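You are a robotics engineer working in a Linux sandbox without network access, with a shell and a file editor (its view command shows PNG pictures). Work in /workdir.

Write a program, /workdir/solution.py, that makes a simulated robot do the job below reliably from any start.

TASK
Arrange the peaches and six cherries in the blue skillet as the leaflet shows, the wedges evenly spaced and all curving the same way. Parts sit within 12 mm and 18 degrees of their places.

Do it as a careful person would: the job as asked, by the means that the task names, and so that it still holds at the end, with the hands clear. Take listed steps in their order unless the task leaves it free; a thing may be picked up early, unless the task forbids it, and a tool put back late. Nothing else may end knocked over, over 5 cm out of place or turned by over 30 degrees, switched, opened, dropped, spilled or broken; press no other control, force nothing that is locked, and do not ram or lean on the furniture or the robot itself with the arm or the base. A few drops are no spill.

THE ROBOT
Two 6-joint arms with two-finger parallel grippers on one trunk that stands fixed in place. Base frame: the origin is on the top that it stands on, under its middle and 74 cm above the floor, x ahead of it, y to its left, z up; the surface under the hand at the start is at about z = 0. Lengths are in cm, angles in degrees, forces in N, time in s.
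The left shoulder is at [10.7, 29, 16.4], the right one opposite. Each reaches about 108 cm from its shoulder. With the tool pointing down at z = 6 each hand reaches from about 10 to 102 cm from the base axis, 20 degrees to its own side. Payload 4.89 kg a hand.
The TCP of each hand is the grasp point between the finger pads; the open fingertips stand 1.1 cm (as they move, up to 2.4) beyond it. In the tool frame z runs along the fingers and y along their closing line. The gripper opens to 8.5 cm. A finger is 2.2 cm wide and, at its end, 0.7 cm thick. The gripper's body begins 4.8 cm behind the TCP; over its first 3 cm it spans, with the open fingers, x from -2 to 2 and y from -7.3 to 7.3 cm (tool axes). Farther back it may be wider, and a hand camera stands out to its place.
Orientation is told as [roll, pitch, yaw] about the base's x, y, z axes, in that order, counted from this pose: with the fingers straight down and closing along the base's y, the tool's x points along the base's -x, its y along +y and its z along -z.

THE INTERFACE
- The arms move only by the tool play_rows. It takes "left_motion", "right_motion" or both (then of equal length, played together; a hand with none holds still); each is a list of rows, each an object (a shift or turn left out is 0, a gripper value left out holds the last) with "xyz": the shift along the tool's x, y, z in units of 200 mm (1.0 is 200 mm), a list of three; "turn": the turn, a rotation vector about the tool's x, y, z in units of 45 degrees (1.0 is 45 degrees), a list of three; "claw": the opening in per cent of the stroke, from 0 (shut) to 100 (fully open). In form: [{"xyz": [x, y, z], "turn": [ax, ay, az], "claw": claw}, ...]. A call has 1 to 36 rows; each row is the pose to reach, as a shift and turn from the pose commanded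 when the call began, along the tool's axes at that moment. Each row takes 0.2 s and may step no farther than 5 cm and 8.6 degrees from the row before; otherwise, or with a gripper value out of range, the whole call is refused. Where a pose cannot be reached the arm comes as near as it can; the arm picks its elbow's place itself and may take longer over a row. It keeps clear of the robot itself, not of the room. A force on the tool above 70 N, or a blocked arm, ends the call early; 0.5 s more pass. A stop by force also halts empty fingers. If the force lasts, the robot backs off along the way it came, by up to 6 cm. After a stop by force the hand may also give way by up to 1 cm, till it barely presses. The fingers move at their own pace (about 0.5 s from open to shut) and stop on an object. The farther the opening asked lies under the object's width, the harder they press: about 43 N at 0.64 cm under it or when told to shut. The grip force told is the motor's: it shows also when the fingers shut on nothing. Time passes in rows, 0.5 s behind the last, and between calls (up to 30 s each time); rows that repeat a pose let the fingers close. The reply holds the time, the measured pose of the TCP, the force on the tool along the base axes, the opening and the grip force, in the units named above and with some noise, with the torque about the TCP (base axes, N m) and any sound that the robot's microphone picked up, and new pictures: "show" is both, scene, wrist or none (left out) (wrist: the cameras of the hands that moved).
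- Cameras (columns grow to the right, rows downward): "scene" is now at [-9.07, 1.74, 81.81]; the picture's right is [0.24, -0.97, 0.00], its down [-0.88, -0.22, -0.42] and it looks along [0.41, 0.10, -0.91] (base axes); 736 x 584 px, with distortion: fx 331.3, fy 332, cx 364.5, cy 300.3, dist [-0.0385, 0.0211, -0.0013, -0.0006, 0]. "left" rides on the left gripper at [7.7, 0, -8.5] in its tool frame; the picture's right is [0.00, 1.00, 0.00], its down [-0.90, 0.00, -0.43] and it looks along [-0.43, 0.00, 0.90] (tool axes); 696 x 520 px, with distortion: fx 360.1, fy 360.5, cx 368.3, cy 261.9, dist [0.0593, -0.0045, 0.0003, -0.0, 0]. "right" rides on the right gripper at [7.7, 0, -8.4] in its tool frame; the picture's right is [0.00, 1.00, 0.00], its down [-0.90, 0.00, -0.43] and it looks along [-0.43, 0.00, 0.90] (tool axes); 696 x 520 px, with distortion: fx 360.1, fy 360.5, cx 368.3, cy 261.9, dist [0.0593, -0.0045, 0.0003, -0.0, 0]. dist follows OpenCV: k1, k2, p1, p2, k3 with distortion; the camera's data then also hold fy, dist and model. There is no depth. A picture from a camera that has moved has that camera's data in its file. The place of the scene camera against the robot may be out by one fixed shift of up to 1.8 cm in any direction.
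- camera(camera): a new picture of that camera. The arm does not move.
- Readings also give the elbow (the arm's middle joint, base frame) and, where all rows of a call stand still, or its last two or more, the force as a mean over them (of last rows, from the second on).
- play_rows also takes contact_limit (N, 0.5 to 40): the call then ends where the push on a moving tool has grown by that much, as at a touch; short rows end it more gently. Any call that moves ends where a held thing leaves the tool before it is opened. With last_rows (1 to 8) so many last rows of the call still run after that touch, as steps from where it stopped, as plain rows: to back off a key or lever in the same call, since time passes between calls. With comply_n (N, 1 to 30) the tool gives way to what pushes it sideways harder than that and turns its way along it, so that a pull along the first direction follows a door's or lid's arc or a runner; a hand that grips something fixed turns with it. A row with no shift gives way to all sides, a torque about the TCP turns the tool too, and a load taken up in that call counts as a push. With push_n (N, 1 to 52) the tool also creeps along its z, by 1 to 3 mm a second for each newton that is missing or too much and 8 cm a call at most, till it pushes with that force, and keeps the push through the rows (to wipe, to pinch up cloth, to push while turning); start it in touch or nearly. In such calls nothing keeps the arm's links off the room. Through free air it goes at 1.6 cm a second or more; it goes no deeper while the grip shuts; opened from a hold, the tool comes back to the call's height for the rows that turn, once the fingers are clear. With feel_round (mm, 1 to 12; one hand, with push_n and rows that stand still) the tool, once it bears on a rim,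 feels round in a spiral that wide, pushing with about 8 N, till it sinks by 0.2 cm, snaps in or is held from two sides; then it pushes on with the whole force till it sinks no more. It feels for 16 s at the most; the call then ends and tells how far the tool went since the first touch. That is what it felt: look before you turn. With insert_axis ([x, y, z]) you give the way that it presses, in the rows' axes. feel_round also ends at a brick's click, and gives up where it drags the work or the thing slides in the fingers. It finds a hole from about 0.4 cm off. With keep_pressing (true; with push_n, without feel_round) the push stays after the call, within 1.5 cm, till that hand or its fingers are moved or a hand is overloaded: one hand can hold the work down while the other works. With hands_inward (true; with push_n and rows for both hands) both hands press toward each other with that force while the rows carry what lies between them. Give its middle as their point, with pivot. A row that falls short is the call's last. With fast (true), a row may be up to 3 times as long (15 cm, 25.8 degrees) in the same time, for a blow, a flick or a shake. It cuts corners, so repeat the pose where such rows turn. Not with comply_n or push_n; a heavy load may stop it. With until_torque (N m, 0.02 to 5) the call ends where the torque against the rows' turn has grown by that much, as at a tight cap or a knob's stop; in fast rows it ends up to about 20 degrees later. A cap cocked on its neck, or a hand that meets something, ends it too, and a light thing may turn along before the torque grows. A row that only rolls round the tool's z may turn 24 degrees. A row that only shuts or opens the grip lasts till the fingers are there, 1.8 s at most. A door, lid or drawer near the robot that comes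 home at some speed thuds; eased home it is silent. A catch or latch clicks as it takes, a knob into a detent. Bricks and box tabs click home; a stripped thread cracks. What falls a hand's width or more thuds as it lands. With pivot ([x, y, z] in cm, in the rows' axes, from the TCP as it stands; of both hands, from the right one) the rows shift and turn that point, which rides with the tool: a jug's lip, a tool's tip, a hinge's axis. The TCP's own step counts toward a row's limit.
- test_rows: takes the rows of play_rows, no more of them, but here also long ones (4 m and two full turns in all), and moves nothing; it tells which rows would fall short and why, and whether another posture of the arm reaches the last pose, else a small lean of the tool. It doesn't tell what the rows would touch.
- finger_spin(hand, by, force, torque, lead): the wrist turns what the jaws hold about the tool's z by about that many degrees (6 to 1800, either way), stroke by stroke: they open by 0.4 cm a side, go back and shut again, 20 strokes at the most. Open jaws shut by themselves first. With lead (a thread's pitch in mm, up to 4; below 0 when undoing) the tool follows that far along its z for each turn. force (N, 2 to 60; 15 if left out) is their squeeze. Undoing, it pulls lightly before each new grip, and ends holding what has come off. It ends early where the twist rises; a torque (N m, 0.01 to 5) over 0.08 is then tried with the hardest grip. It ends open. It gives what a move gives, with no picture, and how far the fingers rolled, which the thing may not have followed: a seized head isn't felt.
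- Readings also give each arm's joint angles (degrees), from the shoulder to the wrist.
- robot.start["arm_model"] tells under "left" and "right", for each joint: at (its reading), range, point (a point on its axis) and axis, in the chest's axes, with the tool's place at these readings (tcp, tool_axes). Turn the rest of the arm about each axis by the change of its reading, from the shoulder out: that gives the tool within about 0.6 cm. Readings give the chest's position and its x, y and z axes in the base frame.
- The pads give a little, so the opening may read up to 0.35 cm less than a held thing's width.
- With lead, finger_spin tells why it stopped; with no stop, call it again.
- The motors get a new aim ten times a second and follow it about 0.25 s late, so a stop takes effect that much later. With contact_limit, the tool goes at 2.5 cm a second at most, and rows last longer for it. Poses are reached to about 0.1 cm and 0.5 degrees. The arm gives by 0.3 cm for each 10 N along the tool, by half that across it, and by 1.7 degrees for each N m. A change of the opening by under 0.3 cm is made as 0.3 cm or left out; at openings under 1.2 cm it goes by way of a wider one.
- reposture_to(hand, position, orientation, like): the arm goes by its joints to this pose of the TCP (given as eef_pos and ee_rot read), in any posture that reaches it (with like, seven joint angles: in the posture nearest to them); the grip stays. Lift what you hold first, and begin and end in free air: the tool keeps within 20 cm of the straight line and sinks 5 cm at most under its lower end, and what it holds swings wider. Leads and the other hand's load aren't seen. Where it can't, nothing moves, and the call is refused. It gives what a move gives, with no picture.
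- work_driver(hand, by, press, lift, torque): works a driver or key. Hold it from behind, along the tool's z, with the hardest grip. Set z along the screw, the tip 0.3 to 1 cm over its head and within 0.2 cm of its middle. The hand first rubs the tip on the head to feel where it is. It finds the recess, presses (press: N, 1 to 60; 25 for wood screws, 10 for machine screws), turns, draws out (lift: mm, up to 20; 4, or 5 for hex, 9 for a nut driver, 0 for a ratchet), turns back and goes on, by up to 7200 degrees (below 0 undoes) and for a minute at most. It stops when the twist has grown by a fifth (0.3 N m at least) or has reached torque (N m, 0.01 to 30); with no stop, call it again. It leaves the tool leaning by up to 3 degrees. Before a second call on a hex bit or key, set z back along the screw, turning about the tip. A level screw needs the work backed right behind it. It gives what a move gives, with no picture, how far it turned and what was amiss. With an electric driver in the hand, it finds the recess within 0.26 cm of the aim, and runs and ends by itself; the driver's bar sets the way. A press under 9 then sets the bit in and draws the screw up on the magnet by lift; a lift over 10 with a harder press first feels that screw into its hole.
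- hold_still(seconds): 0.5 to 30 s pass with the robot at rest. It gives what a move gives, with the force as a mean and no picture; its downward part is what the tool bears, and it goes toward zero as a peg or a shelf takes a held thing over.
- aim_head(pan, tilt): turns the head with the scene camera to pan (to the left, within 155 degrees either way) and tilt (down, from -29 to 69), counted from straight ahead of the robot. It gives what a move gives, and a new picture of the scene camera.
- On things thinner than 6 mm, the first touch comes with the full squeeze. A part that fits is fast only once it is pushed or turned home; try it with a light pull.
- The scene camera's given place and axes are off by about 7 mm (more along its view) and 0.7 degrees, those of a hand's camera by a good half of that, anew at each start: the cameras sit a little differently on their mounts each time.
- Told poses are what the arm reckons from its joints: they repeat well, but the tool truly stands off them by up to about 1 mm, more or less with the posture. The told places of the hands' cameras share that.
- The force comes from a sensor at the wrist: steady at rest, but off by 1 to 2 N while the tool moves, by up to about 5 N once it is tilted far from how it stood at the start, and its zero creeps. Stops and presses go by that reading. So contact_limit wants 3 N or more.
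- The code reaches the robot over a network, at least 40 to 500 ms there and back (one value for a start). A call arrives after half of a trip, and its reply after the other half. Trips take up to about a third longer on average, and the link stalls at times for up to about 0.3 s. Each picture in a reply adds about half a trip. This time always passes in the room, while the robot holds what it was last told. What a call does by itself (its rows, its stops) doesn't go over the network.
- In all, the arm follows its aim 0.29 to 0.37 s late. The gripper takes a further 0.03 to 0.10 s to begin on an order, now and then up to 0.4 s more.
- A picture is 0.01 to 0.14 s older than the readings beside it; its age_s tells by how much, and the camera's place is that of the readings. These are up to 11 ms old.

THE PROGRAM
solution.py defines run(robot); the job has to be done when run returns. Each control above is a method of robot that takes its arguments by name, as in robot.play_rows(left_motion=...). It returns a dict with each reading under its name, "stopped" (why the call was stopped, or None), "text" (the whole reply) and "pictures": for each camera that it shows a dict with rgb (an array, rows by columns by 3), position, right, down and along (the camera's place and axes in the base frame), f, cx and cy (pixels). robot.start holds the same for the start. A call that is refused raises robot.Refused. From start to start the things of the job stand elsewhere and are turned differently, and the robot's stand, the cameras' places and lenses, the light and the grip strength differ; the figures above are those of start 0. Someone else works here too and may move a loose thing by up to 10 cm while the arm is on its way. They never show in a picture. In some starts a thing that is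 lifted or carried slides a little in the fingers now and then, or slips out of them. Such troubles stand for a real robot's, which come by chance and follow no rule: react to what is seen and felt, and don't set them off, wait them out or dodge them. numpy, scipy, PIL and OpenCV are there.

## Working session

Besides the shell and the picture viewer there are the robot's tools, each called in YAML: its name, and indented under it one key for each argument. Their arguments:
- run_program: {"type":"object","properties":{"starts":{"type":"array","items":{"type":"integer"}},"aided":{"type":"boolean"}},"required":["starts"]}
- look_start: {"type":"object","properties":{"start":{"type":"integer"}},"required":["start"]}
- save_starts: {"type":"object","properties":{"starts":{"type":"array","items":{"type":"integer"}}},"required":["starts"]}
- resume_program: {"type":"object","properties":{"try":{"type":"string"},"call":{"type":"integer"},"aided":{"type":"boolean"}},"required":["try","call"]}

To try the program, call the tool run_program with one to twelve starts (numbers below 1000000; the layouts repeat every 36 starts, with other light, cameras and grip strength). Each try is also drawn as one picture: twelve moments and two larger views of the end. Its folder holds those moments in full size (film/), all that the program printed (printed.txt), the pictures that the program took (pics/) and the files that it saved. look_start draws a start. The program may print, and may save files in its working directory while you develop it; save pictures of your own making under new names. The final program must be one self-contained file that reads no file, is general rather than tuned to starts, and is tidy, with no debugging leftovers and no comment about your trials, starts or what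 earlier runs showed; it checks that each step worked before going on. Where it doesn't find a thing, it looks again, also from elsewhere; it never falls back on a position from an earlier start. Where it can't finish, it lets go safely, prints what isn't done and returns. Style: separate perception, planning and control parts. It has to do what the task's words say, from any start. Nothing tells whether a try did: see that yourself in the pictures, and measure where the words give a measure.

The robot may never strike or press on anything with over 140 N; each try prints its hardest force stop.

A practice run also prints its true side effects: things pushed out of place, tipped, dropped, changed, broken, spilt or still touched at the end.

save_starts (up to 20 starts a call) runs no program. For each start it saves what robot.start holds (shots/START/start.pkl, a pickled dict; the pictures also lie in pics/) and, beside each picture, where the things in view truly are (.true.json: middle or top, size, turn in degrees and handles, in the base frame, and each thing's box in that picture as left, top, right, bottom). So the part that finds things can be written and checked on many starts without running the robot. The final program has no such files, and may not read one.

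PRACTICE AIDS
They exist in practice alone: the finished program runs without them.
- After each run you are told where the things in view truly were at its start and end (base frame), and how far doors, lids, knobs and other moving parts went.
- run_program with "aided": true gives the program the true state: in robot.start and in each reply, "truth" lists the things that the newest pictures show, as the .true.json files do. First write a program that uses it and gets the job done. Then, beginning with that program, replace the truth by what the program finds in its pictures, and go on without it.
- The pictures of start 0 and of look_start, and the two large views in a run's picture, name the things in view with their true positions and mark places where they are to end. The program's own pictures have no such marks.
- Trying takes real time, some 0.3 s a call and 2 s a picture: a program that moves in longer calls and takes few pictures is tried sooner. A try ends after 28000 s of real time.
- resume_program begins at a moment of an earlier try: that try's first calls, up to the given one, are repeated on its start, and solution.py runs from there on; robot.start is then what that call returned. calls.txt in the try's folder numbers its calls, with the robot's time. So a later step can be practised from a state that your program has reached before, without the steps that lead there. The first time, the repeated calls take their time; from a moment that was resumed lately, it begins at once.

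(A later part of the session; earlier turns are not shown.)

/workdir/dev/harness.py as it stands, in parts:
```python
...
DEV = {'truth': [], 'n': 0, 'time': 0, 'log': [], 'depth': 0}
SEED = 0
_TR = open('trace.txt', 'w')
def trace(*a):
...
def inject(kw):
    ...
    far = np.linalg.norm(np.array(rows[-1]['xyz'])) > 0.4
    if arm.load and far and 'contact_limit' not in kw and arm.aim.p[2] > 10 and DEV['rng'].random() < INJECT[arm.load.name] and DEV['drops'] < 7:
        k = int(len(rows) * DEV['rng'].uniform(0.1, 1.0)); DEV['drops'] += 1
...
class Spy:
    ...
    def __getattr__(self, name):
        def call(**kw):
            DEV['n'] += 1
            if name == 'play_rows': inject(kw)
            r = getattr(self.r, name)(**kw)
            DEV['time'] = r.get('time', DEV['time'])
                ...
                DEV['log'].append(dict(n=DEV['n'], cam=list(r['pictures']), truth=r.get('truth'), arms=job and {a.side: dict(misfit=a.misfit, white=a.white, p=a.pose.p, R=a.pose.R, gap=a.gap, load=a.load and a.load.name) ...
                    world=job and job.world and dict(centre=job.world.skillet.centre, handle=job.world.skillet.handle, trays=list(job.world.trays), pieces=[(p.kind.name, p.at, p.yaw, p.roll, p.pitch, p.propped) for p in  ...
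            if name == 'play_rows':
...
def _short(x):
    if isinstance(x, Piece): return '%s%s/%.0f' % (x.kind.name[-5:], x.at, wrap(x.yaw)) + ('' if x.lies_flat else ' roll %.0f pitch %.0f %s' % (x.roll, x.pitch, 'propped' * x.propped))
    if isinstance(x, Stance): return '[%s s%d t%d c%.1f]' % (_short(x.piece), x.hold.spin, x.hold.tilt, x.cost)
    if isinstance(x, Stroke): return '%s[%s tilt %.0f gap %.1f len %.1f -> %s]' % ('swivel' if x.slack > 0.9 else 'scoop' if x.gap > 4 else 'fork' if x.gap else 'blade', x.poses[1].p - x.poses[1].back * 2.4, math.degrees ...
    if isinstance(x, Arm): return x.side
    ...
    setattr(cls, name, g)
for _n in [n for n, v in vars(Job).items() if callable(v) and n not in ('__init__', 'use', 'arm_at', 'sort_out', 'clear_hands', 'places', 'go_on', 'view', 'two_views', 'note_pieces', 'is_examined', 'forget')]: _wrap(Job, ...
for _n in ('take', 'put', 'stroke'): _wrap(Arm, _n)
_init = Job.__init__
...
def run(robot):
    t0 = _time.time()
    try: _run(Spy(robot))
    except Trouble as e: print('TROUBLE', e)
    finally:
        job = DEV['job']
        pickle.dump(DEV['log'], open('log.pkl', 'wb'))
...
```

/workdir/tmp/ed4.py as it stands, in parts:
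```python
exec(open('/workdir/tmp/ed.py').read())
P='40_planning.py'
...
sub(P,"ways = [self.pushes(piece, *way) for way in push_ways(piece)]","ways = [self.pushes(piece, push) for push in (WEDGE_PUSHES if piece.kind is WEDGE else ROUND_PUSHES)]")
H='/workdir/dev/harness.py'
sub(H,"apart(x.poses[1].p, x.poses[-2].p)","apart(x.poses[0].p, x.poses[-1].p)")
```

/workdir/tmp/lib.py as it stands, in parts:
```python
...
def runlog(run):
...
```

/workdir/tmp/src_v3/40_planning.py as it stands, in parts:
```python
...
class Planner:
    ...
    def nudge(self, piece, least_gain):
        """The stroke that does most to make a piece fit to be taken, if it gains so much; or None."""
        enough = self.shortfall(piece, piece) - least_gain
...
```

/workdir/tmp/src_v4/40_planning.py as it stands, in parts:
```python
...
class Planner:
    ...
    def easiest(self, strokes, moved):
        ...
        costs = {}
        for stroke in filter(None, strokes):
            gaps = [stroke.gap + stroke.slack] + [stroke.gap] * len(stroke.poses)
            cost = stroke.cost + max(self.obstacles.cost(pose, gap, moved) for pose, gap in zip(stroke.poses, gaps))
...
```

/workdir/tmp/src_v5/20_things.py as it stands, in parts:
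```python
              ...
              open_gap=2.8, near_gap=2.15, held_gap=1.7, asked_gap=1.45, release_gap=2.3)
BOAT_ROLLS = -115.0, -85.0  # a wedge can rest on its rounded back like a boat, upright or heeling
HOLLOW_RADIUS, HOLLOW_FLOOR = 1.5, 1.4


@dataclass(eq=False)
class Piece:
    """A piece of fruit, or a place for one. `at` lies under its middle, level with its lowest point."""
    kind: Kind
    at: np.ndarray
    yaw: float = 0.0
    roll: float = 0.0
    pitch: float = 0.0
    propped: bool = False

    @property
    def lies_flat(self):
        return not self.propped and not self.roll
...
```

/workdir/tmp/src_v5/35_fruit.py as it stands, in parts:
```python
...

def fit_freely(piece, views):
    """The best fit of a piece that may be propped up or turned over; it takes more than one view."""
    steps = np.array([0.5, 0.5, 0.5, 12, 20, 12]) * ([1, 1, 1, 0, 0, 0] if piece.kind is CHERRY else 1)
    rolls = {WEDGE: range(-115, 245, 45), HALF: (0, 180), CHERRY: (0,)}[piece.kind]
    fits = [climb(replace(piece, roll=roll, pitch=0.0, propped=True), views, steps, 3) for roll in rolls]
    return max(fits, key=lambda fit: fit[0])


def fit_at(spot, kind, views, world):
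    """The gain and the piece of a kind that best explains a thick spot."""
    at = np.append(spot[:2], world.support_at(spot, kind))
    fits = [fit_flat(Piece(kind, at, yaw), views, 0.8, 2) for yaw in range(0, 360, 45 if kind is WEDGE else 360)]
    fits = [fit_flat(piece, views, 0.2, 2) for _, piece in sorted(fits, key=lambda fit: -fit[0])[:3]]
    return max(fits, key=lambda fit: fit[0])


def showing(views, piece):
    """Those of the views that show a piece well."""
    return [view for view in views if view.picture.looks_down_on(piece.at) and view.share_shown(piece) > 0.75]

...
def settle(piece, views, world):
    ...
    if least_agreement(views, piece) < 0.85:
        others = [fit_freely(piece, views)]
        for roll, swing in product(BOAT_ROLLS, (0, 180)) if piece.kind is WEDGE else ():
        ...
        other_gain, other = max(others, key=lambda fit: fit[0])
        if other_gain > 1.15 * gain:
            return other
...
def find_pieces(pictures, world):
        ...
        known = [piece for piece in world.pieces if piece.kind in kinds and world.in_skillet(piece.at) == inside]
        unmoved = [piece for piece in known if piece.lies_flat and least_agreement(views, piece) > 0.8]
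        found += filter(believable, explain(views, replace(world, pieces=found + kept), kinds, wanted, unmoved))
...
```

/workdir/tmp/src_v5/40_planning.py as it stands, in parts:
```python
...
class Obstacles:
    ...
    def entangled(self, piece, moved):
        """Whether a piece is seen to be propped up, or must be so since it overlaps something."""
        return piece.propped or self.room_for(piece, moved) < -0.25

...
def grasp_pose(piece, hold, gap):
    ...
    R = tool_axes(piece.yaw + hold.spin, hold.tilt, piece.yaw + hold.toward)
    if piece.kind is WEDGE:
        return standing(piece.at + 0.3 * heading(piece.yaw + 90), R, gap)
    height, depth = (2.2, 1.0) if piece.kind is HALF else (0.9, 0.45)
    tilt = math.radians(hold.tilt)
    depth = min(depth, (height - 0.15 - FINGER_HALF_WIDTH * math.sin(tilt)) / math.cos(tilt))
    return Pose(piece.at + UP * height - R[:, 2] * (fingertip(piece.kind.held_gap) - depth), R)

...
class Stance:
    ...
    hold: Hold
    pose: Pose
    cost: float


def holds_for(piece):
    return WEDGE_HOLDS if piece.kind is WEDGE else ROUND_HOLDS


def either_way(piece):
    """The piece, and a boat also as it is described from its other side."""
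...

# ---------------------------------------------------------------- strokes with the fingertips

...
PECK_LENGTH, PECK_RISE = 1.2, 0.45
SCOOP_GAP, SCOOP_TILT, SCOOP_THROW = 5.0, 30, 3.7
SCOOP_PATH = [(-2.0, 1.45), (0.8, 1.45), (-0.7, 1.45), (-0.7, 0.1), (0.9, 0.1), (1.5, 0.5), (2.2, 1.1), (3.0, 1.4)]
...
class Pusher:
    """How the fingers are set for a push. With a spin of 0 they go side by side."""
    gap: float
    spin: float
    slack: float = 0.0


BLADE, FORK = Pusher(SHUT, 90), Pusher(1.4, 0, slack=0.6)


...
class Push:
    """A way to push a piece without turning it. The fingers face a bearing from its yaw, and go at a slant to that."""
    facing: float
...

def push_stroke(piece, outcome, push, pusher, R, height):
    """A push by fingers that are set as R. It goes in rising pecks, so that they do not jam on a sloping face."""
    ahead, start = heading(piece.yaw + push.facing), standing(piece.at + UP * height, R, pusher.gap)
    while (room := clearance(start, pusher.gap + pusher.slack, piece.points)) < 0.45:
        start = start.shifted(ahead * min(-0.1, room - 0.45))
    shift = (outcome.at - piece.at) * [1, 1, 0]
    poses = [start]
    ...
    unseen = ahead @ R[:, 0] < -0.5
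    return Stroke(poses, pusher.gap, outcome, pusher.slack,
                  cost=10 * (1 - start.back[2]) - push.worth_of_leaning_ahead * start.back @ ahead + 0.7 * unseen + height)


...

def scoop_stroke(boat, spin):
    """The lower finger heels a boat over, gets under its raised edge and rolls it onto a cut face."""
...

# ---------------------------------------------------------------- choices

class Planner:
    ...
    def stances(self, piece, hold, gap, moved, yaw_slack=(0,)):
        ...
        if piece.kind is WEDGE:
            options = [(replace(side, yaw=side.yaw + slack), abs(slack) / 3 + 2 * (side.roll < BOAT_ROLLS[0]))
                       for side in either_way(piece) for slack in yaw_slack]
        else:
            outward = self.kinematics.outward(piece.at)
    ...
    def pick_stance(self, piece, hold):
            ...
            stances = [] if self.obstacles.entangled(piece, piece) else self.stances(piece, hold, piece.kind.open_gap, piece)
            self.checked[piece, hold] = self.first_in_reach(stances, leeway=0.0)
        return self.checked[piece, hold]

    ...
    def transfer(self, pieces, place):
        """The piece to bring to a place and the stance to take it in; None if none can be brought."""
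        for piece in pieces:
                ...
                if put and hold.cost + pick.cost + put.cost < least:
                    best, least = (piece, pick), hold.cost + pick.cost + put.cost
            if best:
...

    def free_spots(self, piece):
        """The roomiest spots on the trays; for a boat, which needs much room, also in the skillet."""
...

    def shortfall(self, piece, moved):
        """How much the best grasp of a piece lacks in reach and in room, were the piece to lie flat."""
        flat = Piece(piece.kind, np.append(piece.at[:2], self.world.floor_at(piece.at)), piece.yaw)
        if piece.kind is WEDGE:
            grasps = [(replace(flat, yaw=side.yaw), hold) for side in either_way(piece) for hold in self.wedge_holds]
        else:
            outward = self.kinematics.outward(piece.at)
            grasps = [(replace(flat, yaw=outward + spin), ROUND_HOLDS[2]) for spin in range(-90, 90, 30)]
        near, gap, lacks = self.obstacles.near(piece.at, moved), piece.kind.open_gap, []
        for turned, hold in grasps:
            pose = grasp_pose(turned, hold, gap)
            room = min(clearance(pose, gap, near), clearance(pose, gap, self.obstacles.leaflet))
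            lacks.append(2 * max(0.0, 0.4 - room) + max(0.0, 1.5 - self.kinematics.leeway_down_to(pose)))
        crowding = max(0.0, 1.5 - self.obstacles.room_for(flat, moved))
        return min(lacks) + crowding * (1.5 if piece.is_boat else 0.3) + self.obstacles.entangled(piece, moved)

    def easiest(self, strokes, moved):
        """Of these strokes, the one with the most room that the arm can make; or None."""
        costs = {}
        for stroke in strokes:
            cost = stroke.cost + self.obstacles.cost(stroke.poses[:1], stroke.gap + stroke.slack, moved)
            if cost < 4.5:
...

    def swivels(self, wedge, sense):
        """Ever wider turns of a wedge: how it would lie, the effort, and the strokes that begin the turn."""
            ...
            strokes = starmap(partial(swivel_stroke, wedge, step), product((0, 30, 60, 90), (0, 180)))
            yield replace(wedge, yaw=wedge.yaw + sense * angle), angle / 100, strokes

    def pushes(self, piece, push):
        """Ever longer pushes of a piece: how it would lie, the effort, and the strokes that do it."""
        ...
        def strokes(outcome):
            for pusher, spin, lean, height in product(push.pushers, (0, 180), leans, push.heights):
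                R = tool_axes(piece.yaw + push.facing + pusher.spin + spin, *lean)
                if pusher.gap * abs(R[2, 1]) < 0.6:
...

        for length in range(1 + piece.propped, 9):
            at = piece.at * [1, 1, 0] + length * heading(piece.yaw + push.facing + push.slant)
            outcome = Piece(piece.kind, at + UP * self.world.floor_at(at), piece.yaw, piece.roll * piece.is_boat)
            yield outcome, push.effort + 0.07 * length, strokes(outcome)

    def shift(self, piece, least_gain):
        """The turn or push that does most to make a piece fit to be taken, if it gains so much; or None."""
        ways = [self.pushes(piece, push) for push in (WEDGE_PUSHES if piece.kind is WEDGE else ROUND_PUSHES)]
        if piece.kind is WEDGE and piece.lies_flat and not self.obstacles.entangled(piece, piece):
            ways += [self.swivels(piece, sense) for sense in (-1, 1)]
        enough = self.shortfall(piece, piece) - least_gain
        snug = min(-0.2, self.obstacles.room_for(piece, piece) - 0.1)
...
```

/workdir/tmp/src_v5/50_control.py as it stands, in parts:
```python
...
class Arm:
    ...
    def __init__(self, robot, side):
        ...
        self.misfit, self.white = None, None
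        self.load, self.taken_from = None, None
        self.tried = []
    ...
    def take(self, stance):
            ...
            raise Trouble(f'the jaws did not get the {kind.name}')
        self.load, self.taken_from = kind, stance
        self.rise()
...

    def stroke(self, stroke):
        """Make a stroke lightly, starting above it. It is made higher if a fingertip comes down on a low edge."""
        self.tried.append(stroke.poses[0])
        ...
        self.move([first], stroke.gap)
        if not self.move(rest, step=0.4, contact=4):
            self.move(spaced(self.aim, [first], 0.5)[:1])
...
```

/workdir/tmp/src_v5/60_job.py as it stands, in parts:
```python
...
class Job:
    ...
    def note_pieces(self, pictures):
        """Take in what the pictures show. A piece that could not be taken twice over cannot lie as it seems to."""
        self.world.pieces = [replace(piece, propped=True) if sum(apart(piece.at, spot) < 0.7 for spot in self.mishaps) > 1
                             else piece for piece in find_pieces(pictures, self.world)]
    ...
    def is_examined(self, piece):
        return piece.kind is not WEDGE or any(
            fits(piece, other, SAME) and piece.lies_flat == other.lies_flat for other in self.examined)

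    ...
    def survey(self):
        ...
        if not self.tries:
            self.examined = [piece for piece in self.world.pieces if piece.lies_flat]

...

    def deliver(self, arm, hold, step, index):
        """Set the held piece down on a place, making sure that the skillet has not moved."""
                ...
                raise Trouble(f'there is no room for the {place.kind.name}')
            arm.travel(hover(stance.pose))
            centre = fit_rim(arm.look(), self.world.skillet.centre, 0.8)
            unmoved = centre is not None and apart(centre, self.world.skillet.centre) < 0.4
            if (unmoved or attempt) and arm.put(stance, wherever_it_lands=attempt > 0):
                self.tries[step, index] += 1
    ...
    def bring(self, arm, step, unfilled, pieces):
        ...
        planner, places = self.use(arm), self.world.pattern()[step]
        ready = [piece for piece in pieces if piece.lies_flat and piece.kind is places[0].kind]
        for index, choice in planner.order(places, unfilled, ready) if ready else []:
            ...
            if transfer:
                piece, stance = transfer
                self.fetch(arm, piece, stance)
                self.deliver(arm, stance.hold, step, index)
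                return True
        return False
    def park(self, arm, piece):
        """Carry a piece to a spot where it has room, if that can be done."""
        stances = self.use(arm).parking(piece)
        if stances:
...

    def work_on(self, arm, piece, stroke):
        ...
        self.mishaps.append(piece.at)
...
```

```bash
cd /workdir && grep -n -B9 "TROUBLE there is no room" runs/051_start6/trace.txt | cut -c1-170 | head -40; awk '$1>=336 && $1<=346' runs/051_start19/trace.txt | cut -c1-170;  awk '$1>=364 && $1<=373' runs/051_start19/trace.txt | cut -c1-170
```

```text
378- 358  414.9       . l 1 [29.57 38.11  3.47] gap 2.29 grip 0.1 F [ 0.7 -1.2  1. ]  
379- 359  416.1       . l 2 [29.57 38.13  3.35] gap 1.87 grip 0.1 F [ 1.  -1.8  0.3]  
380- 360  417.2       . l 1 [29.57 38.13  3.36] gap 1.56 grip 8.5 F [ 0.8 -1.7  0.8]  
381- 361  419.1       . l 5 [29.54 38.08 11.03] gap 1.56 grip 8.4 F [ 0.7 -1.  -0.4]  
382- 361  419.1     deliver left Hold(spin=180, tilt=26, toward=90, cost=0.3) 1 1
383- 362  419.1      ? left hand would fall short: row 13, 14, 15, 16, 17, 18, 19 (row 13: joint 6 at its end (1 is at the shoulder); short by 2.2 cm and
384- 363  419.1      ? left hand would fall short: row 13, 14, 15, 16, 17, 18, 19 (row 13: joint 6 at its end (1 is at the shoulder); short by 2.3 cm and
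385- 364  419.1      ? left hand would fall short: row 13, 14, 15, 16, 17, 18, 19 (row 13: joint 4 at its end (1 is at the shoulder); short by 2.6 cm and
386- 365  419.1      ? left hand would fall short: row 13, 14, 15, 16, 17, 18, 19 (row 13: joint 6 at its end (1 is at the shoulder); short by 2.4 cm and
387: 365  419.1      TROUBLE there is no room for the peach wedge
388: 365  419.1     TROUBLE there is no room for the peach wedge
389: 365  419.1    TROUBLE there is no room for the peach wedge
--
472- 432  498.3       . l 1 [29.4  37.99  3.47] gap 2.31 grip 0.1 F [ 0.7 -0.9  0.4]  
473- 433  499.7       . l 2 [29.41 37.99  3.35] gap 1.92 grip 0.0 F [ 0.9 -0.7  0. ]  
474- 434  500.9       . l 1 [29.42 38.    3.4 ] gap 1.51 grip 8.4 F [ 1.4 -1.2  2.6]  
475- 435  502.7       . l 5 [29.39 37.94 11.04] gap 1.51 grip 8.8 F [ 1.6 -0.8 -0.7]  
476- 435  502.7     deliver left Hold(spin=180, tilt=26, toward=90, cost=0.3) 1 1
477- 436  502.7      ? left hand would fall short: row 13, 14, 15, 16, 17, 18, 19 (row 13: joint 4 at its end (1 is at the shoulder); short by 2.5 cm and
478- 437  502.7      ? left hand would fall short: row 13, 14, 15, 16, 17, 18, 19 (row 13: joint 6 at its end (1 is at the shoulder); short by 2.3 cm and
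479- 438  502.7      ? left hand would fall short: row 13, 14, 15, 16, 17, 18, 19 (row 13: joint 4 at its end (1 is at the shoulder); short by 2.7 cm and
480- 439  502.7      ? left hand would fall short: row 13, 14, 15, 16, 17, 18, 19 (row 13: joint 6 at its end (1 is at the shoulder); short by 2.4 cm and
481: 439  502.7      TROUBLE there is no room for the peach wedge
482: 439  502.7     TROUBLE there is no room for the peach wedge
483: 439  502.7    TROUBLE there is no room for the peach wedge
 337  366.9     fetch left wedge[35.77 15.45  0.9 ]/-76 [wedge[35.77 15.45  0.9 ]/-76 s0 t26 c4.7]
 339  371.4      . l 7 [37.06 15.78 10.94] gap 2.96 grip 0.1 F [-0.5  0.4 -0.6]  
 339  371.4      look_again left wedge[35.77 15.45  0.9 ]/-76 (0.45 8.00)
 340  371.4       -> wedge[35.75 15.26  0.9 ]/-76 err 0.15 1 tilt 24 z 1.5
 340  371.4      take [wedge[35.75 15.26  0.9 ]/-76 s0 t26 c4.7]
 341  375.5       . l 8 [37.11 15.56  4.31] gap 2.96 grip 0.1 F [-0.5  0.9  0.5]  
 342  377.2       . l 12 [37.13 15.5   4.09] gap 2.96 grip 0.1 F [-1.  -0.6  0.7] stopped in row 5 (left hand): the force on the tool changed by as much as was asked; the
 343  378.2       . l 1 [37.01 15.51  4.42] gap 2.96 grip 0.0 F [-0.3  0.8 -0.4]  
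 343  378.2       TROUBLE the jaws did not get the peach wedge
 343  378.2      TROUBLE the jaws did not get the peach wedge
 343  378.2     TROUBLE the jaws did not get the peach wedge
 343  378.2    TROUBLE the jaws did not get the peach wedge
 343  378.2   take_stock
 344  379.9    . l 4 [37.07 15.54 11.01] gap 2.96 grip 0.0 F [-0.3  0.9 -0.5]  
 344  379.9    look_over left
 344  379.9     measure_skillet left
 365  394.9     fetch left wedge[35.8  15.54  0.9 ]/-77 [wedge[35.8  15.54  0.9 ]/-77 s0 t26 c5.2]
 367  401.3      . l 10 [36.99 15.83 10.94] gap 3.00 grip 0.1 F [0.3 0.7 0.5]  
 367  401.3      look_again left wedge[35.8  15.54  0.9 ]/-77 (0.45 8.00)
 368  401.3       -> wedge[35.78 15.34  0.9 ]/-77 err 0.06 0 tilt 24 z 1.5
 368  401.3      take [wedge[35.78 15.34  0.9 ]/-77 s0 t26 c5.2]
 369  405.4       . l 8 [37.01 15.69  4.4 ] gap 3.00 grip 0.0 F [-0.7  1.2  0.9]  
 370  407.0       . l 11 [37.01 15.65  4.19] gap 3.00 grip 0.0 F [-0.7  0.5  0.8] stopped in row 4 (left hand): the force on the tool changed by as much as was asked; the
 371  408.1       . l 1 [37.04 15.65  4.48] gap 3.04 grip 0.0 F [-0.5  1.1  0. ]  
 371  408.1       TROUBLE the jaws did not get the peach wedge
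 371  408.1      TROUBLE the jaws did not get the peach wedge
 371  408.1     TROUBLE the jaws did not get the peach wedge
 371  408.1    TROUBLE the jaws did not get the peach wedge
 371  408.1   take_stock
 372  409.7    . l 4 [36.97 15.67 10.99] gap 3.04 grip 0.1 F [-0.2  0.7 -0.5]  
 372  409.7    look_over left
 372  409.7     measure_skillet left
```

```bash
cd /workdir && cat > tmp/r1.py <<'EOF'
exec(open('/workdir/tmp/lib.py').read())
L=runlog('051_start6'); s=start(6)
K=Kinematics(s['arm_model']['left'],np.array(s['chest position'])); print(K.limits.T, K.zero)
l=[l for l in L if l['n']<362][-1]; a=l['arms']['left']; w=l['world']
W=World(Skillet(w['centre'],w['handle']),w['trays'],[]); place=W.pattern()[1][1]; print(l['n'],a['p'],place.at,place.yaw)
A=Pose(a['p'],a['R']); B=grasp_pose(place,WEDGE_HOLDS[1],2.4)
for p in K.route(A,B,26): print(p.p,'%.0f'%p.spin,K.solve(p),'%.1f'%K.leeway(p))
EOF
python3 tmp/r1.py; awk '$1>=344 && $1<=354' runs/051_start6/trace.txt | cut -c1-200 | grep -v seen; cat runs/04[17]*/trace.txt runs/03[23]*/trace.txt | grep -o " take \[.*" | awk '{k=substr($2,2,5); c=$NF; gsub(/[c\]]/,"",c); print k, int(c)}' | sort | uniq -c
```

```text
[[-165.  -52.    8.  -61. -165. -170.]
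 [ 165.  107.  158.  268.  165.  170.]] [-20.35 -10.67 107.08  96.38  89.97 -20.35]
354 [29.79 38.12 10.93] [37.6 -3.8  0.9] -5.998178885123316
[29.79 38.12 11.  ] 179 [-48.36 -35.55 147.7   91.84  73.24 127.92] 2.0
[29.79 38.12 11.  ] 179 [-48.36 -35.55 147.7   91.84  73.24 127.92] 2.0
[29.79 38.12 26.  ] 179 [-48.35 -40.37 126.84  66.16  73.24 127.92] 2.0
[30.59 34.06 26.  ] 143 [-38.63 -40.48 127.56  69.66  70.27 101.09] 2.0
[31.38 30.   26.  ] 106 [-28.29 -39.25 128.11  75.17  67.62  75.24] 2.0
[32.18 25.94 26.  ] 70 [-18.   -36.69 128.27  81.99  65.67  49.64] 2.0
[32.97 21.88 26.  ] 33 [ -8.35 -33.01 127.93  89.52  64.49  23.61] 2.0
[33.77 17.82 26.  ] -3 [  0.36 -28.48 126.93  96.99  64.01  -3.33] 2.0
[34.56 13.76 26.  ] -40 [  7.99 -23.41 125.2  103.8   64.05 -31.43] 2.0
[35.36  9.7  26.  ] -76 [ 14.6  -18.07 122.73 109.6   64.43 -60.69] 2.0
[36.15  5.64 26.  ] -113 [ 20.3  -12.65 119.57 114.28  64.99 -91.01] 2.0
[36.95  1.58 26.  ] -149 [  25.19   -7.28  115.78  117.85   65.62 -122.25] 2.0
[37.74 -2.48 26.  ] 174 [  29.42   -1.99  111.42  120.39   66.28 -154.27] 2.0
[37.74 -2.48 11.  ] 174 [  29.43   10.13  124.26  145.37   66.28 -154.26] 2.0
[37.74 -2.48 11.  ] 174 [  29.43   10.13  124.26  145.37   66.28 -154.26] 2.0
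[37.74 -2.48  3.85] 174 [  29.42   19.31  127.54  157.82   66.28 -154.27] 2.0
 344  393.0      . l 17 [ 27.89 -10.6   11.  ] gap 1.51 grip 8.6 F [-0.8 -0.3 -0.5]  
 345  393.0      put [wedge[ 26.67 -10.11   0.9 ]/-114 s180 t26 c0.2]
 346  397.2       . l 8 [ 27.96 -10.63   3.92] gap 1.51 grip 8.5 F [-0.8 -0.1 -0.5]  
 347  398.4       . l 1 [ 27.95 -10.63   3.91] gap 2.37 grip 0.1 F [-0.6 -0.2 -0.3]  
 348  400.4       . l 5 [ 27.98 -10.64  11.02] gap 2.37 grip 0.0 F [-0.5 -0.1 -0.7]  
 348  400.4      look_again left wedge[ 26.67 -10.11   0.9 ]/-114 (0.60 9.00)
 349  400.4       -> wedge[26.58 -9.87  0.9 ]/-114 err 0.14 0 tilt 25 z 1.5
 349  400.4   advance 1 <6> <12>
 349  400.4    bring left 1 <6> <4>
 351  400.4     fetch left wedge[29.83 36.82  0.5 ]/-1 [wedge[29.83 36.82  0.5 ]/-1 s180 t26 c0.0]
 353  405.8      . l 16 [29.79 38.12 10.93] gap 2.96 grip 0.1 F [ 0.5 -1.4 -0.4]  
 353  405.8      look_again left wedge[29.83 36.82  0.5 ]/-1 (0.45 8.00)
 354  405.8       -> wedge[29.58 36.76  0.5 ]/2 err 0.22 2 tilt 25 z 1.1
 354  405.8      take [wedge[29.58 36.76  0.5 ]/2 s180 t26 c0.0]
     21  0
     34 herry 0
    136 wedge 0
     25 wedge 1
     70 wedge 2
      6 wedge 3
      2 wedge 4
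      2 wedge 5
```

```bash
cd /workdir && cat tmp/ed.py && cat > tmp/ed5.py <<'EOF'
exec(open('/workdir/tmp/ed.py').read())
import re
def edit(path, pairs):
    s=open(path).read()
    for p in pairs:
        if len(p)==2:
            assert s.count(p[0])==1,(path,p[0][:60],s.count(p[0])); s=s.replace(p[0],p[1])
        else:
            a=s.index(p[0]); b=s.index(p[1],a); s=s[:a]+p[2]+s[b:]
    open(path,'w').write(s)
EOF
cat > tmp/e_a.py <<'EOF'
exec(open('/workdir/tmp/ed5.py').read())
edit('/workdir/src/20_things.py',[
("BOAT_ROLLS = -115.0, -85.0  # a wedge can rest on its rounded back like a boat, upright or heeling\n",""),
('''    """A piece of fruit, or a place for one. `at` lies under its middle, level with its lowest point."""
''','''    """A piece of fruit, or a place for one. `at` lies under its middle, level with its lowest point.

    A piece lies askew if it is propped up or turned over. A wedge can rest on its rounded back like a boat.
    """
'''),
('    propped: bool = False\n','    @property\n    def points','''    askew: bool = False

    @property
    def is_boat(self):
        return self.kind is WEDGE and self.roll < -60

    @property
    def horns(self):
        """The two ends of a wedge."""
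        return self.surface[[0, -1]].mean(axis=1)

'''),
])
edit('/workdir/src/35_fruit.py',[
('def fit_freely','def fit_at','''def fit_freely(piece, views):
    """The best fit of a piece that may lie askew; it takes more than one view."""
    steps = np.array([0.5, 0.5, 0.5, 12, 20, 12]) * ([1, 1, 1, 0, 0, 0] if piece.kind is CHERRY else 1)
    lies = {WEDGE: product((0, 180), (-105, -70, -20, 30), (-18, 18)),
            HALF: [(0, 0, 0), (0, 180, 0)], CHERRY: [(0, 0, 0)]}[piece.kind]
    fits = [climb(replace(piece, yaw=piece.yaw + swing, roll=roll, pitch=pitch, askew=True), views, steps, 3)
            for swing, roll, pitch in lies]
    gain, best = max(fits, key=lambda fit: fit[0])
    return gain, from_lower_face(best) if piece.kind is WEDGE else best


def from_lower_face(wedge):
    """The same lie of a wedge, with its roll counted from the lower of its two cut faces."""
    if -115 <= wedge.roll <= 65:
        return wedge
    return replace(wedge, yaw=wedge.yaw + 180, roll=wrap(130 - wedge.roll), pitch=-wedge.pitch)


'''),
('        others = [fit_freely(piece, views)]','        if other_gain','        other_gain, other = fit_freely(piece, views)\n'),
('if piece.lies_flat and least_agreement(views, piece) > 0.8]','if not piece.askew and least_agreement(views, piece) > 0.8]'),
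])
edit('/workdir/src/40_planning.py',[
('        """Whether a piece is seen to be propped up, or must be so since it overlaps something."""\n        return piece.propped or',
 '        """Whether a piece is seen to lie askew, or must do so since it overlaps something."""\n        return piece.askew or'),
('def either_way','# ---------------------------------------------------------------- strokes','''def horn_pose(wedge, R, height, gap):
    """The pose in which the jaws span a wedge from horn to horn, with the fingertips' lowest corner at a height."""
    middle = wedge.horns.mean(axis=0)
    return Pose(middle + R[:, 2] * (height - fingertip_corners(R, gap)[:, 2].min() - middle[2]) / R[2, 2], R)


'''),
('SCOOP_GAP, SCOOP_TILT','\n\n@dataclass(eq=False)\nclass Stroke','HORN_OPEN, HORN_SNUG, HORN_HELD = 7.2, 5.95, 5.5\n'),
('''    """How the fingers are set for a push. With a spin of 0 they go side by side."""
    gap: float
    spin: float
    slack: float = 0.0


BLADE, FORK = Pusher(SHUT, 90), Pusher(1.4, 0, slack=0.6)
''','''    """How the fingers are set for a push. With a spin of 0 they go side by side, else one leads by the gap."""
    gap: float
    spin: float
    slack: float = 0.0
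    cost: float = 0.0


BLADE, FORK, RAKE = Pusher(SHUT, 90), Pusher(1.4, 0, slack=0.6), Pusher(3.6, 90, cost=0.5)
'''),
('    """A way to push a piece without turning it.','def push_stroke','''    """A way to push a piece without turning it, toward a bearing that counts from its yaw."""
    toward: float
    effort: float
    pushers: tuple = BLADE, FORK
    heights: tuple = 0.15, 0.45, 0.85  # the highest passes over a tray's rim
    worth_of_leaning_ahead: float = 0.0


ROUND_PUSHES = [Push(toward, effort=0.4) for toward in range(0, 360, 30)]
WEDGE_PUSHES = [Push(-90, 0.4, (BLADE, FORK, RAKE)), Push(90, 0.6, (BLADE, FORK, RAKE)),
                *(Push(horn, 1.1, (FORK,), (0.15, 0.45), worth_of_leaning_ahead=3.5) for horn in (16, 164))]


'''),
('    ahead, start = heading(piece.yaw + push.facing)','    shift = (outcome.at','''    ahead = heading(piece.yaw + push.toward)
    start = standing(piece.at + UP * height + ahead * pusher.gap / 2 * (pusher is RAKE), R, pusher.gap)
    for _ in range(20):
        room = clearance(start, pusher.gap + pusher.slack, piece.points)
        if room > 0.3:
            break
        start = start.shifted(ahead * min(-0.1, room - 0.3))
    else:
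        return None
'''),
('''    return Stroke(poses, pusher.gap, outcome, pusher.slack,
                  cost=10 * (1 - start.back[2]) - push.worth_of_leaning_ahead * start.back @ ahead + 0.7 * unseen + height)
''','''    leaning = 10 * (1 - start.back[2]) - push.worth_of_leaning_ahead * start.back @ ahead
    return Stroke(poses, pusher.gap, outcome, pusher.slack, cost=pusher.cost + leaning + 0.7 * unseen + height)
'''),
('def scoop_stroke','# ---------------------------------------------------------------- choices','''def slide_stroke(wedge, outcome, spin, offset):
    """The upright jaws pinch a wedge's horns lightly and slide it along. They stand toward its back by an offset."""
    gap, poses = HORN_SNUG * math.cos(math.radians(wedge.pitch)), []
    for share in np.linspace(0, 1, 5):
        yaw = wedge.yaw + share * (outcome.yaw - wedge.yaw)
        at = wedge.at + share * (outcome.at - wedge.at) * [1, 1, 0] + offset * heading(yaw + 90)
        poses.append(horn_pose(replace(wedge, at=at, yaw=yaw), tool_axes(yaw + spin), at[2] + 0.1, gap))
    return Stroke(poses, gap, outcome, slack=1.1, cost=abs(offset))


def lean_to_lay_flat(wedge, R):
    """How far jaws that hold a wedge's horns, set as R, should lean toward its back to lay it down; and the roll left.

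    They can lean farther if the camera is on their upper side.
    """
    back = heading(wedge.yaw + 90)
    wanted = wedge.roll + math.degrees(math.atan2(-R[:, 2] @ back, -R[2, 2]))
    lean = np.clip(wanted, *((-55, 35) if R[:, 0] @ back > 0 else (-35, 55)))
    return lean, abs(wanted - lean)


'''),
('''            options = [(replace(side, yaw=side.yaw + slack), abs(slack) / 3 + 2 * (side.roll < BOAT_ROLLS[0]))
                       for side in either_way(piece) for slack in yaw_slack]
''','''            options = [(replace(piece, yaw=piece.yaw + slack), abs(slack) / 3) for slack in yaw_slack]
'''),
('''self.first_in_reach(stances, leeway=0.0)
''','''self.first_in_reach([stance for stance in stances if stance.cost < 3.7], leeway=0.0)
'''),
('''        """The piece to bring to a place and the stance to take it in; None if none can be brought."""''',
 '''        """The piece to bring to a place, with the stances to take it and to set it down; None if there is none."""'''),
('best, least = (piece, pick), hold','best, least = (piece, pick, put), hold'),
('    def free_spots','    def shortfall','''    def free_places(self, piece, room, also_in_skillet=False):
        """Places on the trays where a piece would lie flat with so much room and be easy to take, the best first."""
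        spots = []
        for spot in level_grid(WORKTOP, 0, 1.5).reshape(-1, 3):
            if self.world.on_a_dish(spot, -3.5) and (also_in_skillet or not self.world.in_skillet(spot)):
                nearest = min((apart(point, spot) for point in self.obstacles.near(spot, piece, 6)), default=6)
                spots.append((nearest - apart(spot, piece.at) / 30, spot + UP * self.world.floor_at(spot)))
        spots = [spot for _, spot in sorted(spots, key=lambda entry: -entry[0]) if self.kinematics.leeway(
            Pose(spot + UP * 3, tool_axes(0, 20, self.kinematics.outward(spot)))) > 0]
        swings = sorted(range(-180, 180, 30), key=abs) if piece.kind is WEDGE else (0,)
        places = (Piece(piece.kind, spot, piece.yaw + swing) for spot, swing in product(spots[:40], swings))
        return (place for place in places
                if self.obstacles.room_for(place, piece) > room and self.shortfall(place, piece) < 0.7)

    def parking(self, piece):
        """The stances to take a piece and to set it down on a tray; or None."""
        picks = [pick for hold in holds_for(piece) if (pick := self.pick_stance(piece, hold))]
        if not picks:
            return None
        pick = min(picks, key=lambda pick: pick.cost + pick.hold.cost)
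        for place in self.free_places(piece, room=0.5):
            if put := self.first_in_reach(self.stances(place, pick.hold, piece.kind.open_gap, piece), leeway=0.5):
                return pick, put
        return None

    def horn_grasp(self, wedge):
        """The best way to stand the jaws round the horns of a wedge that lies askew; or None."""
        floor = max(self.world.floor_at(horn) for horn in wedge.horns)
        leans = [(0, 0)] + [(20, wedge.yaw + toward) for toward in range(0, 360, 45)]
        grasps = []
        for spin, lean, height in product((-90, 90), leans, (0.15, 0.5, 0.9, 1.4, 2.2)):
            pose = horn_pose(wedge, tool_axes(wedge.yaw + spin, *lean), floor + height, HORN_HELD)
            depth = fingertip(HORN_HELD) - max((wedge.horns - pose.p) @ pose.R[:, 2])
            if depth > 0.3:
                cost = max(0.0, 1.2 - depth) + lean[0] / 50 + max(0.0, lean_to_lay_flat(wedge, pose.R)[1] - 35) / 25
                grasps.append(Stroke([pose], HORN_HELD, wedge, HORN_OPEN - HORN_HELD, cost + height / 5))
        return self.easiest(grasps, wedge)

    def turnover(self, wedge):
        """The ways to take a wedge that lies askew by its horns, and to lay it flat where it has room; or None."""
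        pick = self.horn_grasp(wedge)
        if pick is None:
            return None
        axes = pick.poses[0].R
        spin = 90 * np.sign(wrap(pick.poses[0].spin - wedge.yaw))
        for lean, room in product(lean_to_lay_flat(wedge, axes)[0] * np.array([1, 0.7]), (1.5, 0.7)):
            for place in islice(self.free_places(wedge, room, also_in_skillet=True), 60):
                pose = standing(place.at + UP * 0.15, tool_axes(place.yaw + spin, lean, place.yaw + 90), HORN_HELD)
                if put := self.easiest([replace(pick, poses=[pose], outcome=place, cost=2.0)], wedge):
                    return pick, put
        return None

    # ------------------------------------------------------------ turning and pushing

    def after(self, piece, shift, angle=0):
        """How a piece should lie once it has been moved along the floor: a boat stays one, all else lies flat."""
        at = piece.at * [1, 1, 0] + shift
        lie = piece if piece.is_boat else Piece(piece.kind, at)
        return replace(lie, at=at + UP * self.world.floor_at(at), yaw=piece.yaw + angle)

'''),
('    def shortfall','    def easiest','''    def shortfall(self, piece, moved):
        """How much the best grasp of a piece lacks in reach and in room."""
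        lying, gap = self.after(piece, 0), piece.kind.open_gap
        if piece.is_boat:
            gap = HORN_OPEN
            poses = [horn_pose(lying, tool_axes(piece.yaw + spin), lying.at[2] + 0.5, gap) for spin in (-90, 90)]
        elif piece.kind is WEDGE:
            poses = [grasp_pose(lying, hold, gap) for hold in self.wedge_holds]
        else:
            outward = self.kinematics.outward(piece.at)
            poses = [grasp_pose(replace(lying, yaw=outward + spin), ROUND_HOLDS[2], gap) for spin in range(-90, 90, 30)]
        near, lacks = self.obstacles.near(piece.at, moved), []
        for pose in poses:
            room = min(clearance(pose, gap, near), clearance(pose, gap, self.obstacles.leaflet))
            lacks.append(2 * max(0.0, 0.4 - room) + max(0.0, 1.5 - self.kinematics.leeway_down_to(pose)))
        crowding = max(0.0, 1.5 - self.obstacles.room_for(lying, moved))
        return min(lacks) + 0.3 * crowding + self.obstacles.entangled(piece, moved)

'''),
('        for stroke in strokes:\n            cost = stroke.cost','        for stroke in filter(None, strokes):\n            cost = stroke.cost'),
('    def scoop','    def swivels',''),
('yield replace(wedge, yaw=wedge.yaw + sense * angle), angle / 100, strokes','yield self.after(wedge, 0, sense * angle), 0.2 + angle / 100, strokes'),
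('    def pushes(self','''    def slides(self, wedge, step, angle):
        """Ever longer slides of a wedge, each by a further step and angle: how it would lie, the effort, the strokes."""
        for count in range(1 + wedge.askew, 7):
            outcome = self.after(wedge, count * step, count * angle)
            strokes = starmap(partial(slide_stroke, wedge, outcome), product((-90, 90), (0, 0.45, 0.85, -0.5)))
            yield outcome, 0.2 + 0.07 * count, strokes

    def pushes(self'''),
('push.facing + pusher.spin','push.toward + pusher.spin'),
('        for length in range(1 + piece.propped, 9):','            yield outcome, push.effort','''        for length in range(1 + piece.askew, 9):
            outcome = self.after(piece, length * heading(piece.yaw + push.toward))
'''),
('''        """The turn or push that does most''','''        """The stroke that does most'''),
('''        if piece.kind is WEDGE and piece.lies_flat and not self.obstacles.entangled(piece, piece):
            ways += [self.swivels(piece, sense) for sense in (-1, 1)]
''','''        if piece.kind is WEDGE:
            ways += [self.slides(piece, step, 0) for step in around(12)]
            ways += [self.slides(piece, np.zeros(3), angle) for angle in (-15, 15)]
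            if piece.is_boat or not self.obstacles.entangled(piece, piece):
                ways += [self.swivels(piece, sense) for sense in (-1, 1)]
'''),
])
edit('/workdir/src/50_control.py',[
('self.load, self.taken_from = None, None','self.load, self.taken_at, self.release_gap = None, None, OPEN'),
('        self.load, self.taken_from = kind, stance','    def stroke(self','''        self.lift(kind, kind.release_gap)

    def take_by_horns(self, pose):
        """Take a wedge that lies askew, starting above it with open jaws. They close till they feel it."""
        self.lower_fingertips(pose)
        for gap in np.arange(6.3, 5.0, -0.3):
            self.jaws(gap)
            if self.grip > 3.5:
                break
        if not self.holds(WEDGE):
            self.jaws(HORN_OPEN)
            raise Trouble('the jaws did not get the horns of the peach wedge')
        self.lift(WEDGE, HORN_OPEN)

    def lift(self, kind, release_gap):
        self.load, self.taken_at, self.release_gap = kind, self.aim, release_gap
        self.rise()

    def put(self, pose, wherever_it_lands=False):
        """Set the held piece down, starting above its place. Returns False if something is in the way."""
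        down = self.descend(pose) < 0.9 or wherever_it_lands
        if down:
            self.load = None
            self.jaws(self.release_gap)
        self.rise()
        return down

    def unload(self):
        """Put back what the hand holds, and come up."""
        if self.load:
            self.travel(hover(self.taken_at))
            self.put(self.taken_at, wherever_it_lands=True)
        self.rise()

    def lower_fingertips(self, pose):
        """Come down to a pose, or as near as a low edge under a fingertip allows. Returns the height left."""
        self.tried.append(pose)
        early = self.descend(pose.raised(0.2))
        if early > 1.0:
            raise Trouble('a fingertip met something on its way down')
        height = early + 0.35 if early > 0.05 else 0.0
        self.move([pose.raised(height)])
        return height

'''),
('''        """Make a stroke lightly, starting above it. It is made higher if a fingertip comes down on a low edge."""''','        if not self.move(rest','''        """Make a stroke lightly, starting above it."""
        height = self.lower_fingertips(stroke.poses[0])
        first, *rest = [pose.raised(height) for pose in stroke.poses]
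        if stroke.slack:
            self.jaws(stroke.gap)
'''),
])
edit('/workdir/src/40_planning.py',[
('''    pose: Pose
    cost: float

''','''    pose: Pose
    cost: float

    @property
    def set_down(self):
        """The pose in which the jaws, holding a piece, have it just over this place."""
        return grasp_pose(self.piece, self.hold, self.piece.kind.held_gap).raised(0.2 if self.piece.kind is WEDGE else 0.05)

''')])
edit('/workdir/src/60_job.py',[
('replace(piece, propped=True)','replace(piece, askew=True)'),
('piece.lies_flat == other.lies_flat','piece.askew == other.askew'),
('self.world.pieces if piece.lies_flat]','self.world.pieces if not piece.askew]'),
('    def deliver','            arm.travel(hover(stance.pose))\n            centre','''    def deliver(self, arm, stance, step, index):
        """Set the held piece down on a place, making sure that the skillet has not moved."""
        for attempt in range(3):
            place = self.world.pattern()[step][index]
            if attempt and (stance := self.use(arm).place_stance(place, stance.hold, None)) is None:
                raise Trouble(f'there is no room for the {place.kind.name}')
'''),
('arm.put(stance, wherever','arm.put(stance.set_down, wherever'),
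('if piece.lies_flat and piece.kind is places[0].kind]','if not piece.askew and piece.kind is places[0].kind]'),
('''                piece, stance = transfer
                self.fetch(arm, piece, stance)
                self.deliver(arm, stance.hold, step, index)
''','''                piece, pick, put = transfer
                self.fetch(arm, piece, pick)
                self.deliver(arm, put, step, index)
'''),
('        stances = self.use(arm).parking(piece)','    def work_on','''        plan = self.use(arm).parking(piece)
        if plan:
            pick, put = plan
            self.fetch(arm, piece, pick)
            self.set_aside(arm, put.set_down, put.piece)
        return bool(plan)

    def turn_over(self, arm, wedge):
        """Lift a wedge that lies askew by its horns and lay it flat where it has room, if that can be done."""
        plan = self.use(arm).turnover(wedge)
        if plan:
            pick, put = plan
            arm.travel(hover(pick.poses[0]), HORN_OPEN)
            arm.take_by_horns(pick.poses[0])
            self.forget(wedge)
            self.set_aside(arm, put.poses[0], put.outcome)
        return bool(plan)

    def set_aside(self, arm, pose, outcome):
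        arm.travel(hover(pose))
        arm.put(pose, wherever_it_lands=True)
        self.world.pieces.append(outcome)
        self.examine(arm, outcome.at)

'''),
('piece if piece.propped else','piece if piece.askew else'),
('''            if (piece.is_boat and self.work_on(arm, piece, planner.scoop(piece, piece))
                    or (piece.is_boat or self.world.in_skillet(piece.at)) and self.park(arm, piece)
''','''            if (piece.kind is WEDGE and piece.askew and self.turn_over(arm, piece)
                    or self.world.in_skillet(piece.at) and self.park(arm, piece)
'''),
('if piece.lies_flat and fits(piece, place, tolerance)','if not piece.askew and fits(piece, place, tolerance)'),
])
s=open('/workdir/dev/harness.py').read()
s=s.replace("('' if x.lies_flat else ' roll %.0f pitch %.0f %s' % (x.roll, x.pitch, 'propped' * x.propped))","(' roll %.0f pitch %.0f' % (x.roll, x.pitch)) * x.askew").replace('p.propped','p.askew')
s=s.replace("'swivel' if x.slack > 0.9 else 'scoop' if x.gap > 4 else 'fork' if x.gap else 'blade', x.poses[1].p - x.poses[1].back * 2.4","'slide' if x.gap > 4 else 'swivel' if x.slack > 0.9 else 'rake' if x.gap > 3 else 'fork' if x.gap else 'blade', x.poses[0].p - x.poses[0].back * fingertip(x.gap)")
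s=s.replace("('take', 'put', 'stroke')","('take', 'put', 'stroke', 'take_by_horns')").replace("'is_examined', 'forget')","'is_examined', 'forget', 'set_aside')")
s=s.replace("            DEV['n'] += 1\n","            DEV['n'] += 1\n            if _time.time() - DEV['t0'] > LIMIT and not DEV.get('over'): DEV['over'] = True; raise TimeUp()\n").replace("SEED = 0\n","SEED = 0; LIMIT = 2700; MOST_DROPS = 7\nclass TimeUp(Exception): pass\n").replace("DEV['drops'] < 7","DEV['drops'] < MOST_DROPS")
s=s.replace("    t0 = _time.time()\n","    t0 = DEV['t0'] = _time.time()\n").replace("    except Trouble as e: print('TROUBLE', e)\n","    except Trouble as e: print('TROUBLE', e)\n    except TimeUp: print('TIME UP')\n")
open('/workdir/dev/harness.py','w').write(s)
EOF
python3 tmp/e_a.py && grep -n "lies_flat\|propped\|BOAT_\|either_way\|scoop\|\.facing\|\.slant" src/*.py dev/harness.py; tmp/build.sh; cat tmp/n2.py
```

```text
def sub(path,a,b):
    path='/workdir/src/'+path if not path.startswith('/') else path
    s=open(path).read(); assert s.count(a)==1,(path,a,s.count(a)); open(path,'w').write(s.replace(a,b))
def between(path,a,b,new):
    path='/workdir/src/'+path if not path.startswith('/') else path
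    s=open(path).read(); i=s.index(a); j=s.index(b,i) if b else len(s); open(path,'w').write(s[:i]+new+s[j:])
src/20_things.py:60:    A piece lies askew if it is propped up or turned over. A wedge can rest on its rounded back like a boat.
exec(open('/workdir/tmp/lay.py').read())
# offline walk through the whole job with the model as the oracle
for s in map(int,sys.argv[1:]):
    S,W=make(s); KL,KR=[Kinematics(S['arm_model'][a],np.array(S['chest position'])) for a in ('left','right')]
    t=time.time(); log=[]
    for step,places in enumerate(W.pattern()):
        places=W.pattern()[step]; kind=places[0].kind; K=KL if kind is WEDGE else KR
        ok=lambda ps: all(K.leeway_down_to(p)>0 for p in ps)
        loose=[p for p in W.pieces if p.kind is kind]; unfilled=list(range(len(places))); n=0
        while loose and unfilled and n<25:
            pl=Planner(W,K,ok); done=False
            for i,choice in pl.order(places,unfilled,loose):
                tr=pl.transfer(choice,places[i])
                if tr:
                    put=pl.place_stance(places[i],tr[1].hold,tr[0]); W.pieces.remove(tr[0]); loose.remove(tr[0]); W.pieces.append(put.piece); unfilled.remove(i); done=True
                    log.append({WEDGE:'w' if tr[1].hold.spin==0 else 'W',HALF:'h',CHERRY:'c'}[kind]+('' if put.cost+tr[1].cost<3 else '(%.1f,%.1f)'%(tr[1].cost,put.cost))); break
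            if done: continue
            pl.aim_at([places[i] for i in unfilled])
            for p in sorted(loose,key=lambda p:pl.shortfall(p,p)):
                st=pl.shift(p,0.3)
                if st:
                    log.append('%s%.0f'%('s' if st.slack>.9 else 'FORK' if st.gap else 'BLADE',st.outcome.yaw-p.yaw if st.slack>.9 else apart(st.outcome.at,p.at))); W.pieces[W.pieces.index(p)]=st.outcome; loose[loose.index(p)]=st.outcome; n+=1; break
            else: log.append('STUCK%s'%[(p.at[:2].round().tolist(),round(p.yaw)) for p in loose]+str(unfilled)); break
    print(s,*log,'%.0fs'%(time.time()-t),flush=True)
```

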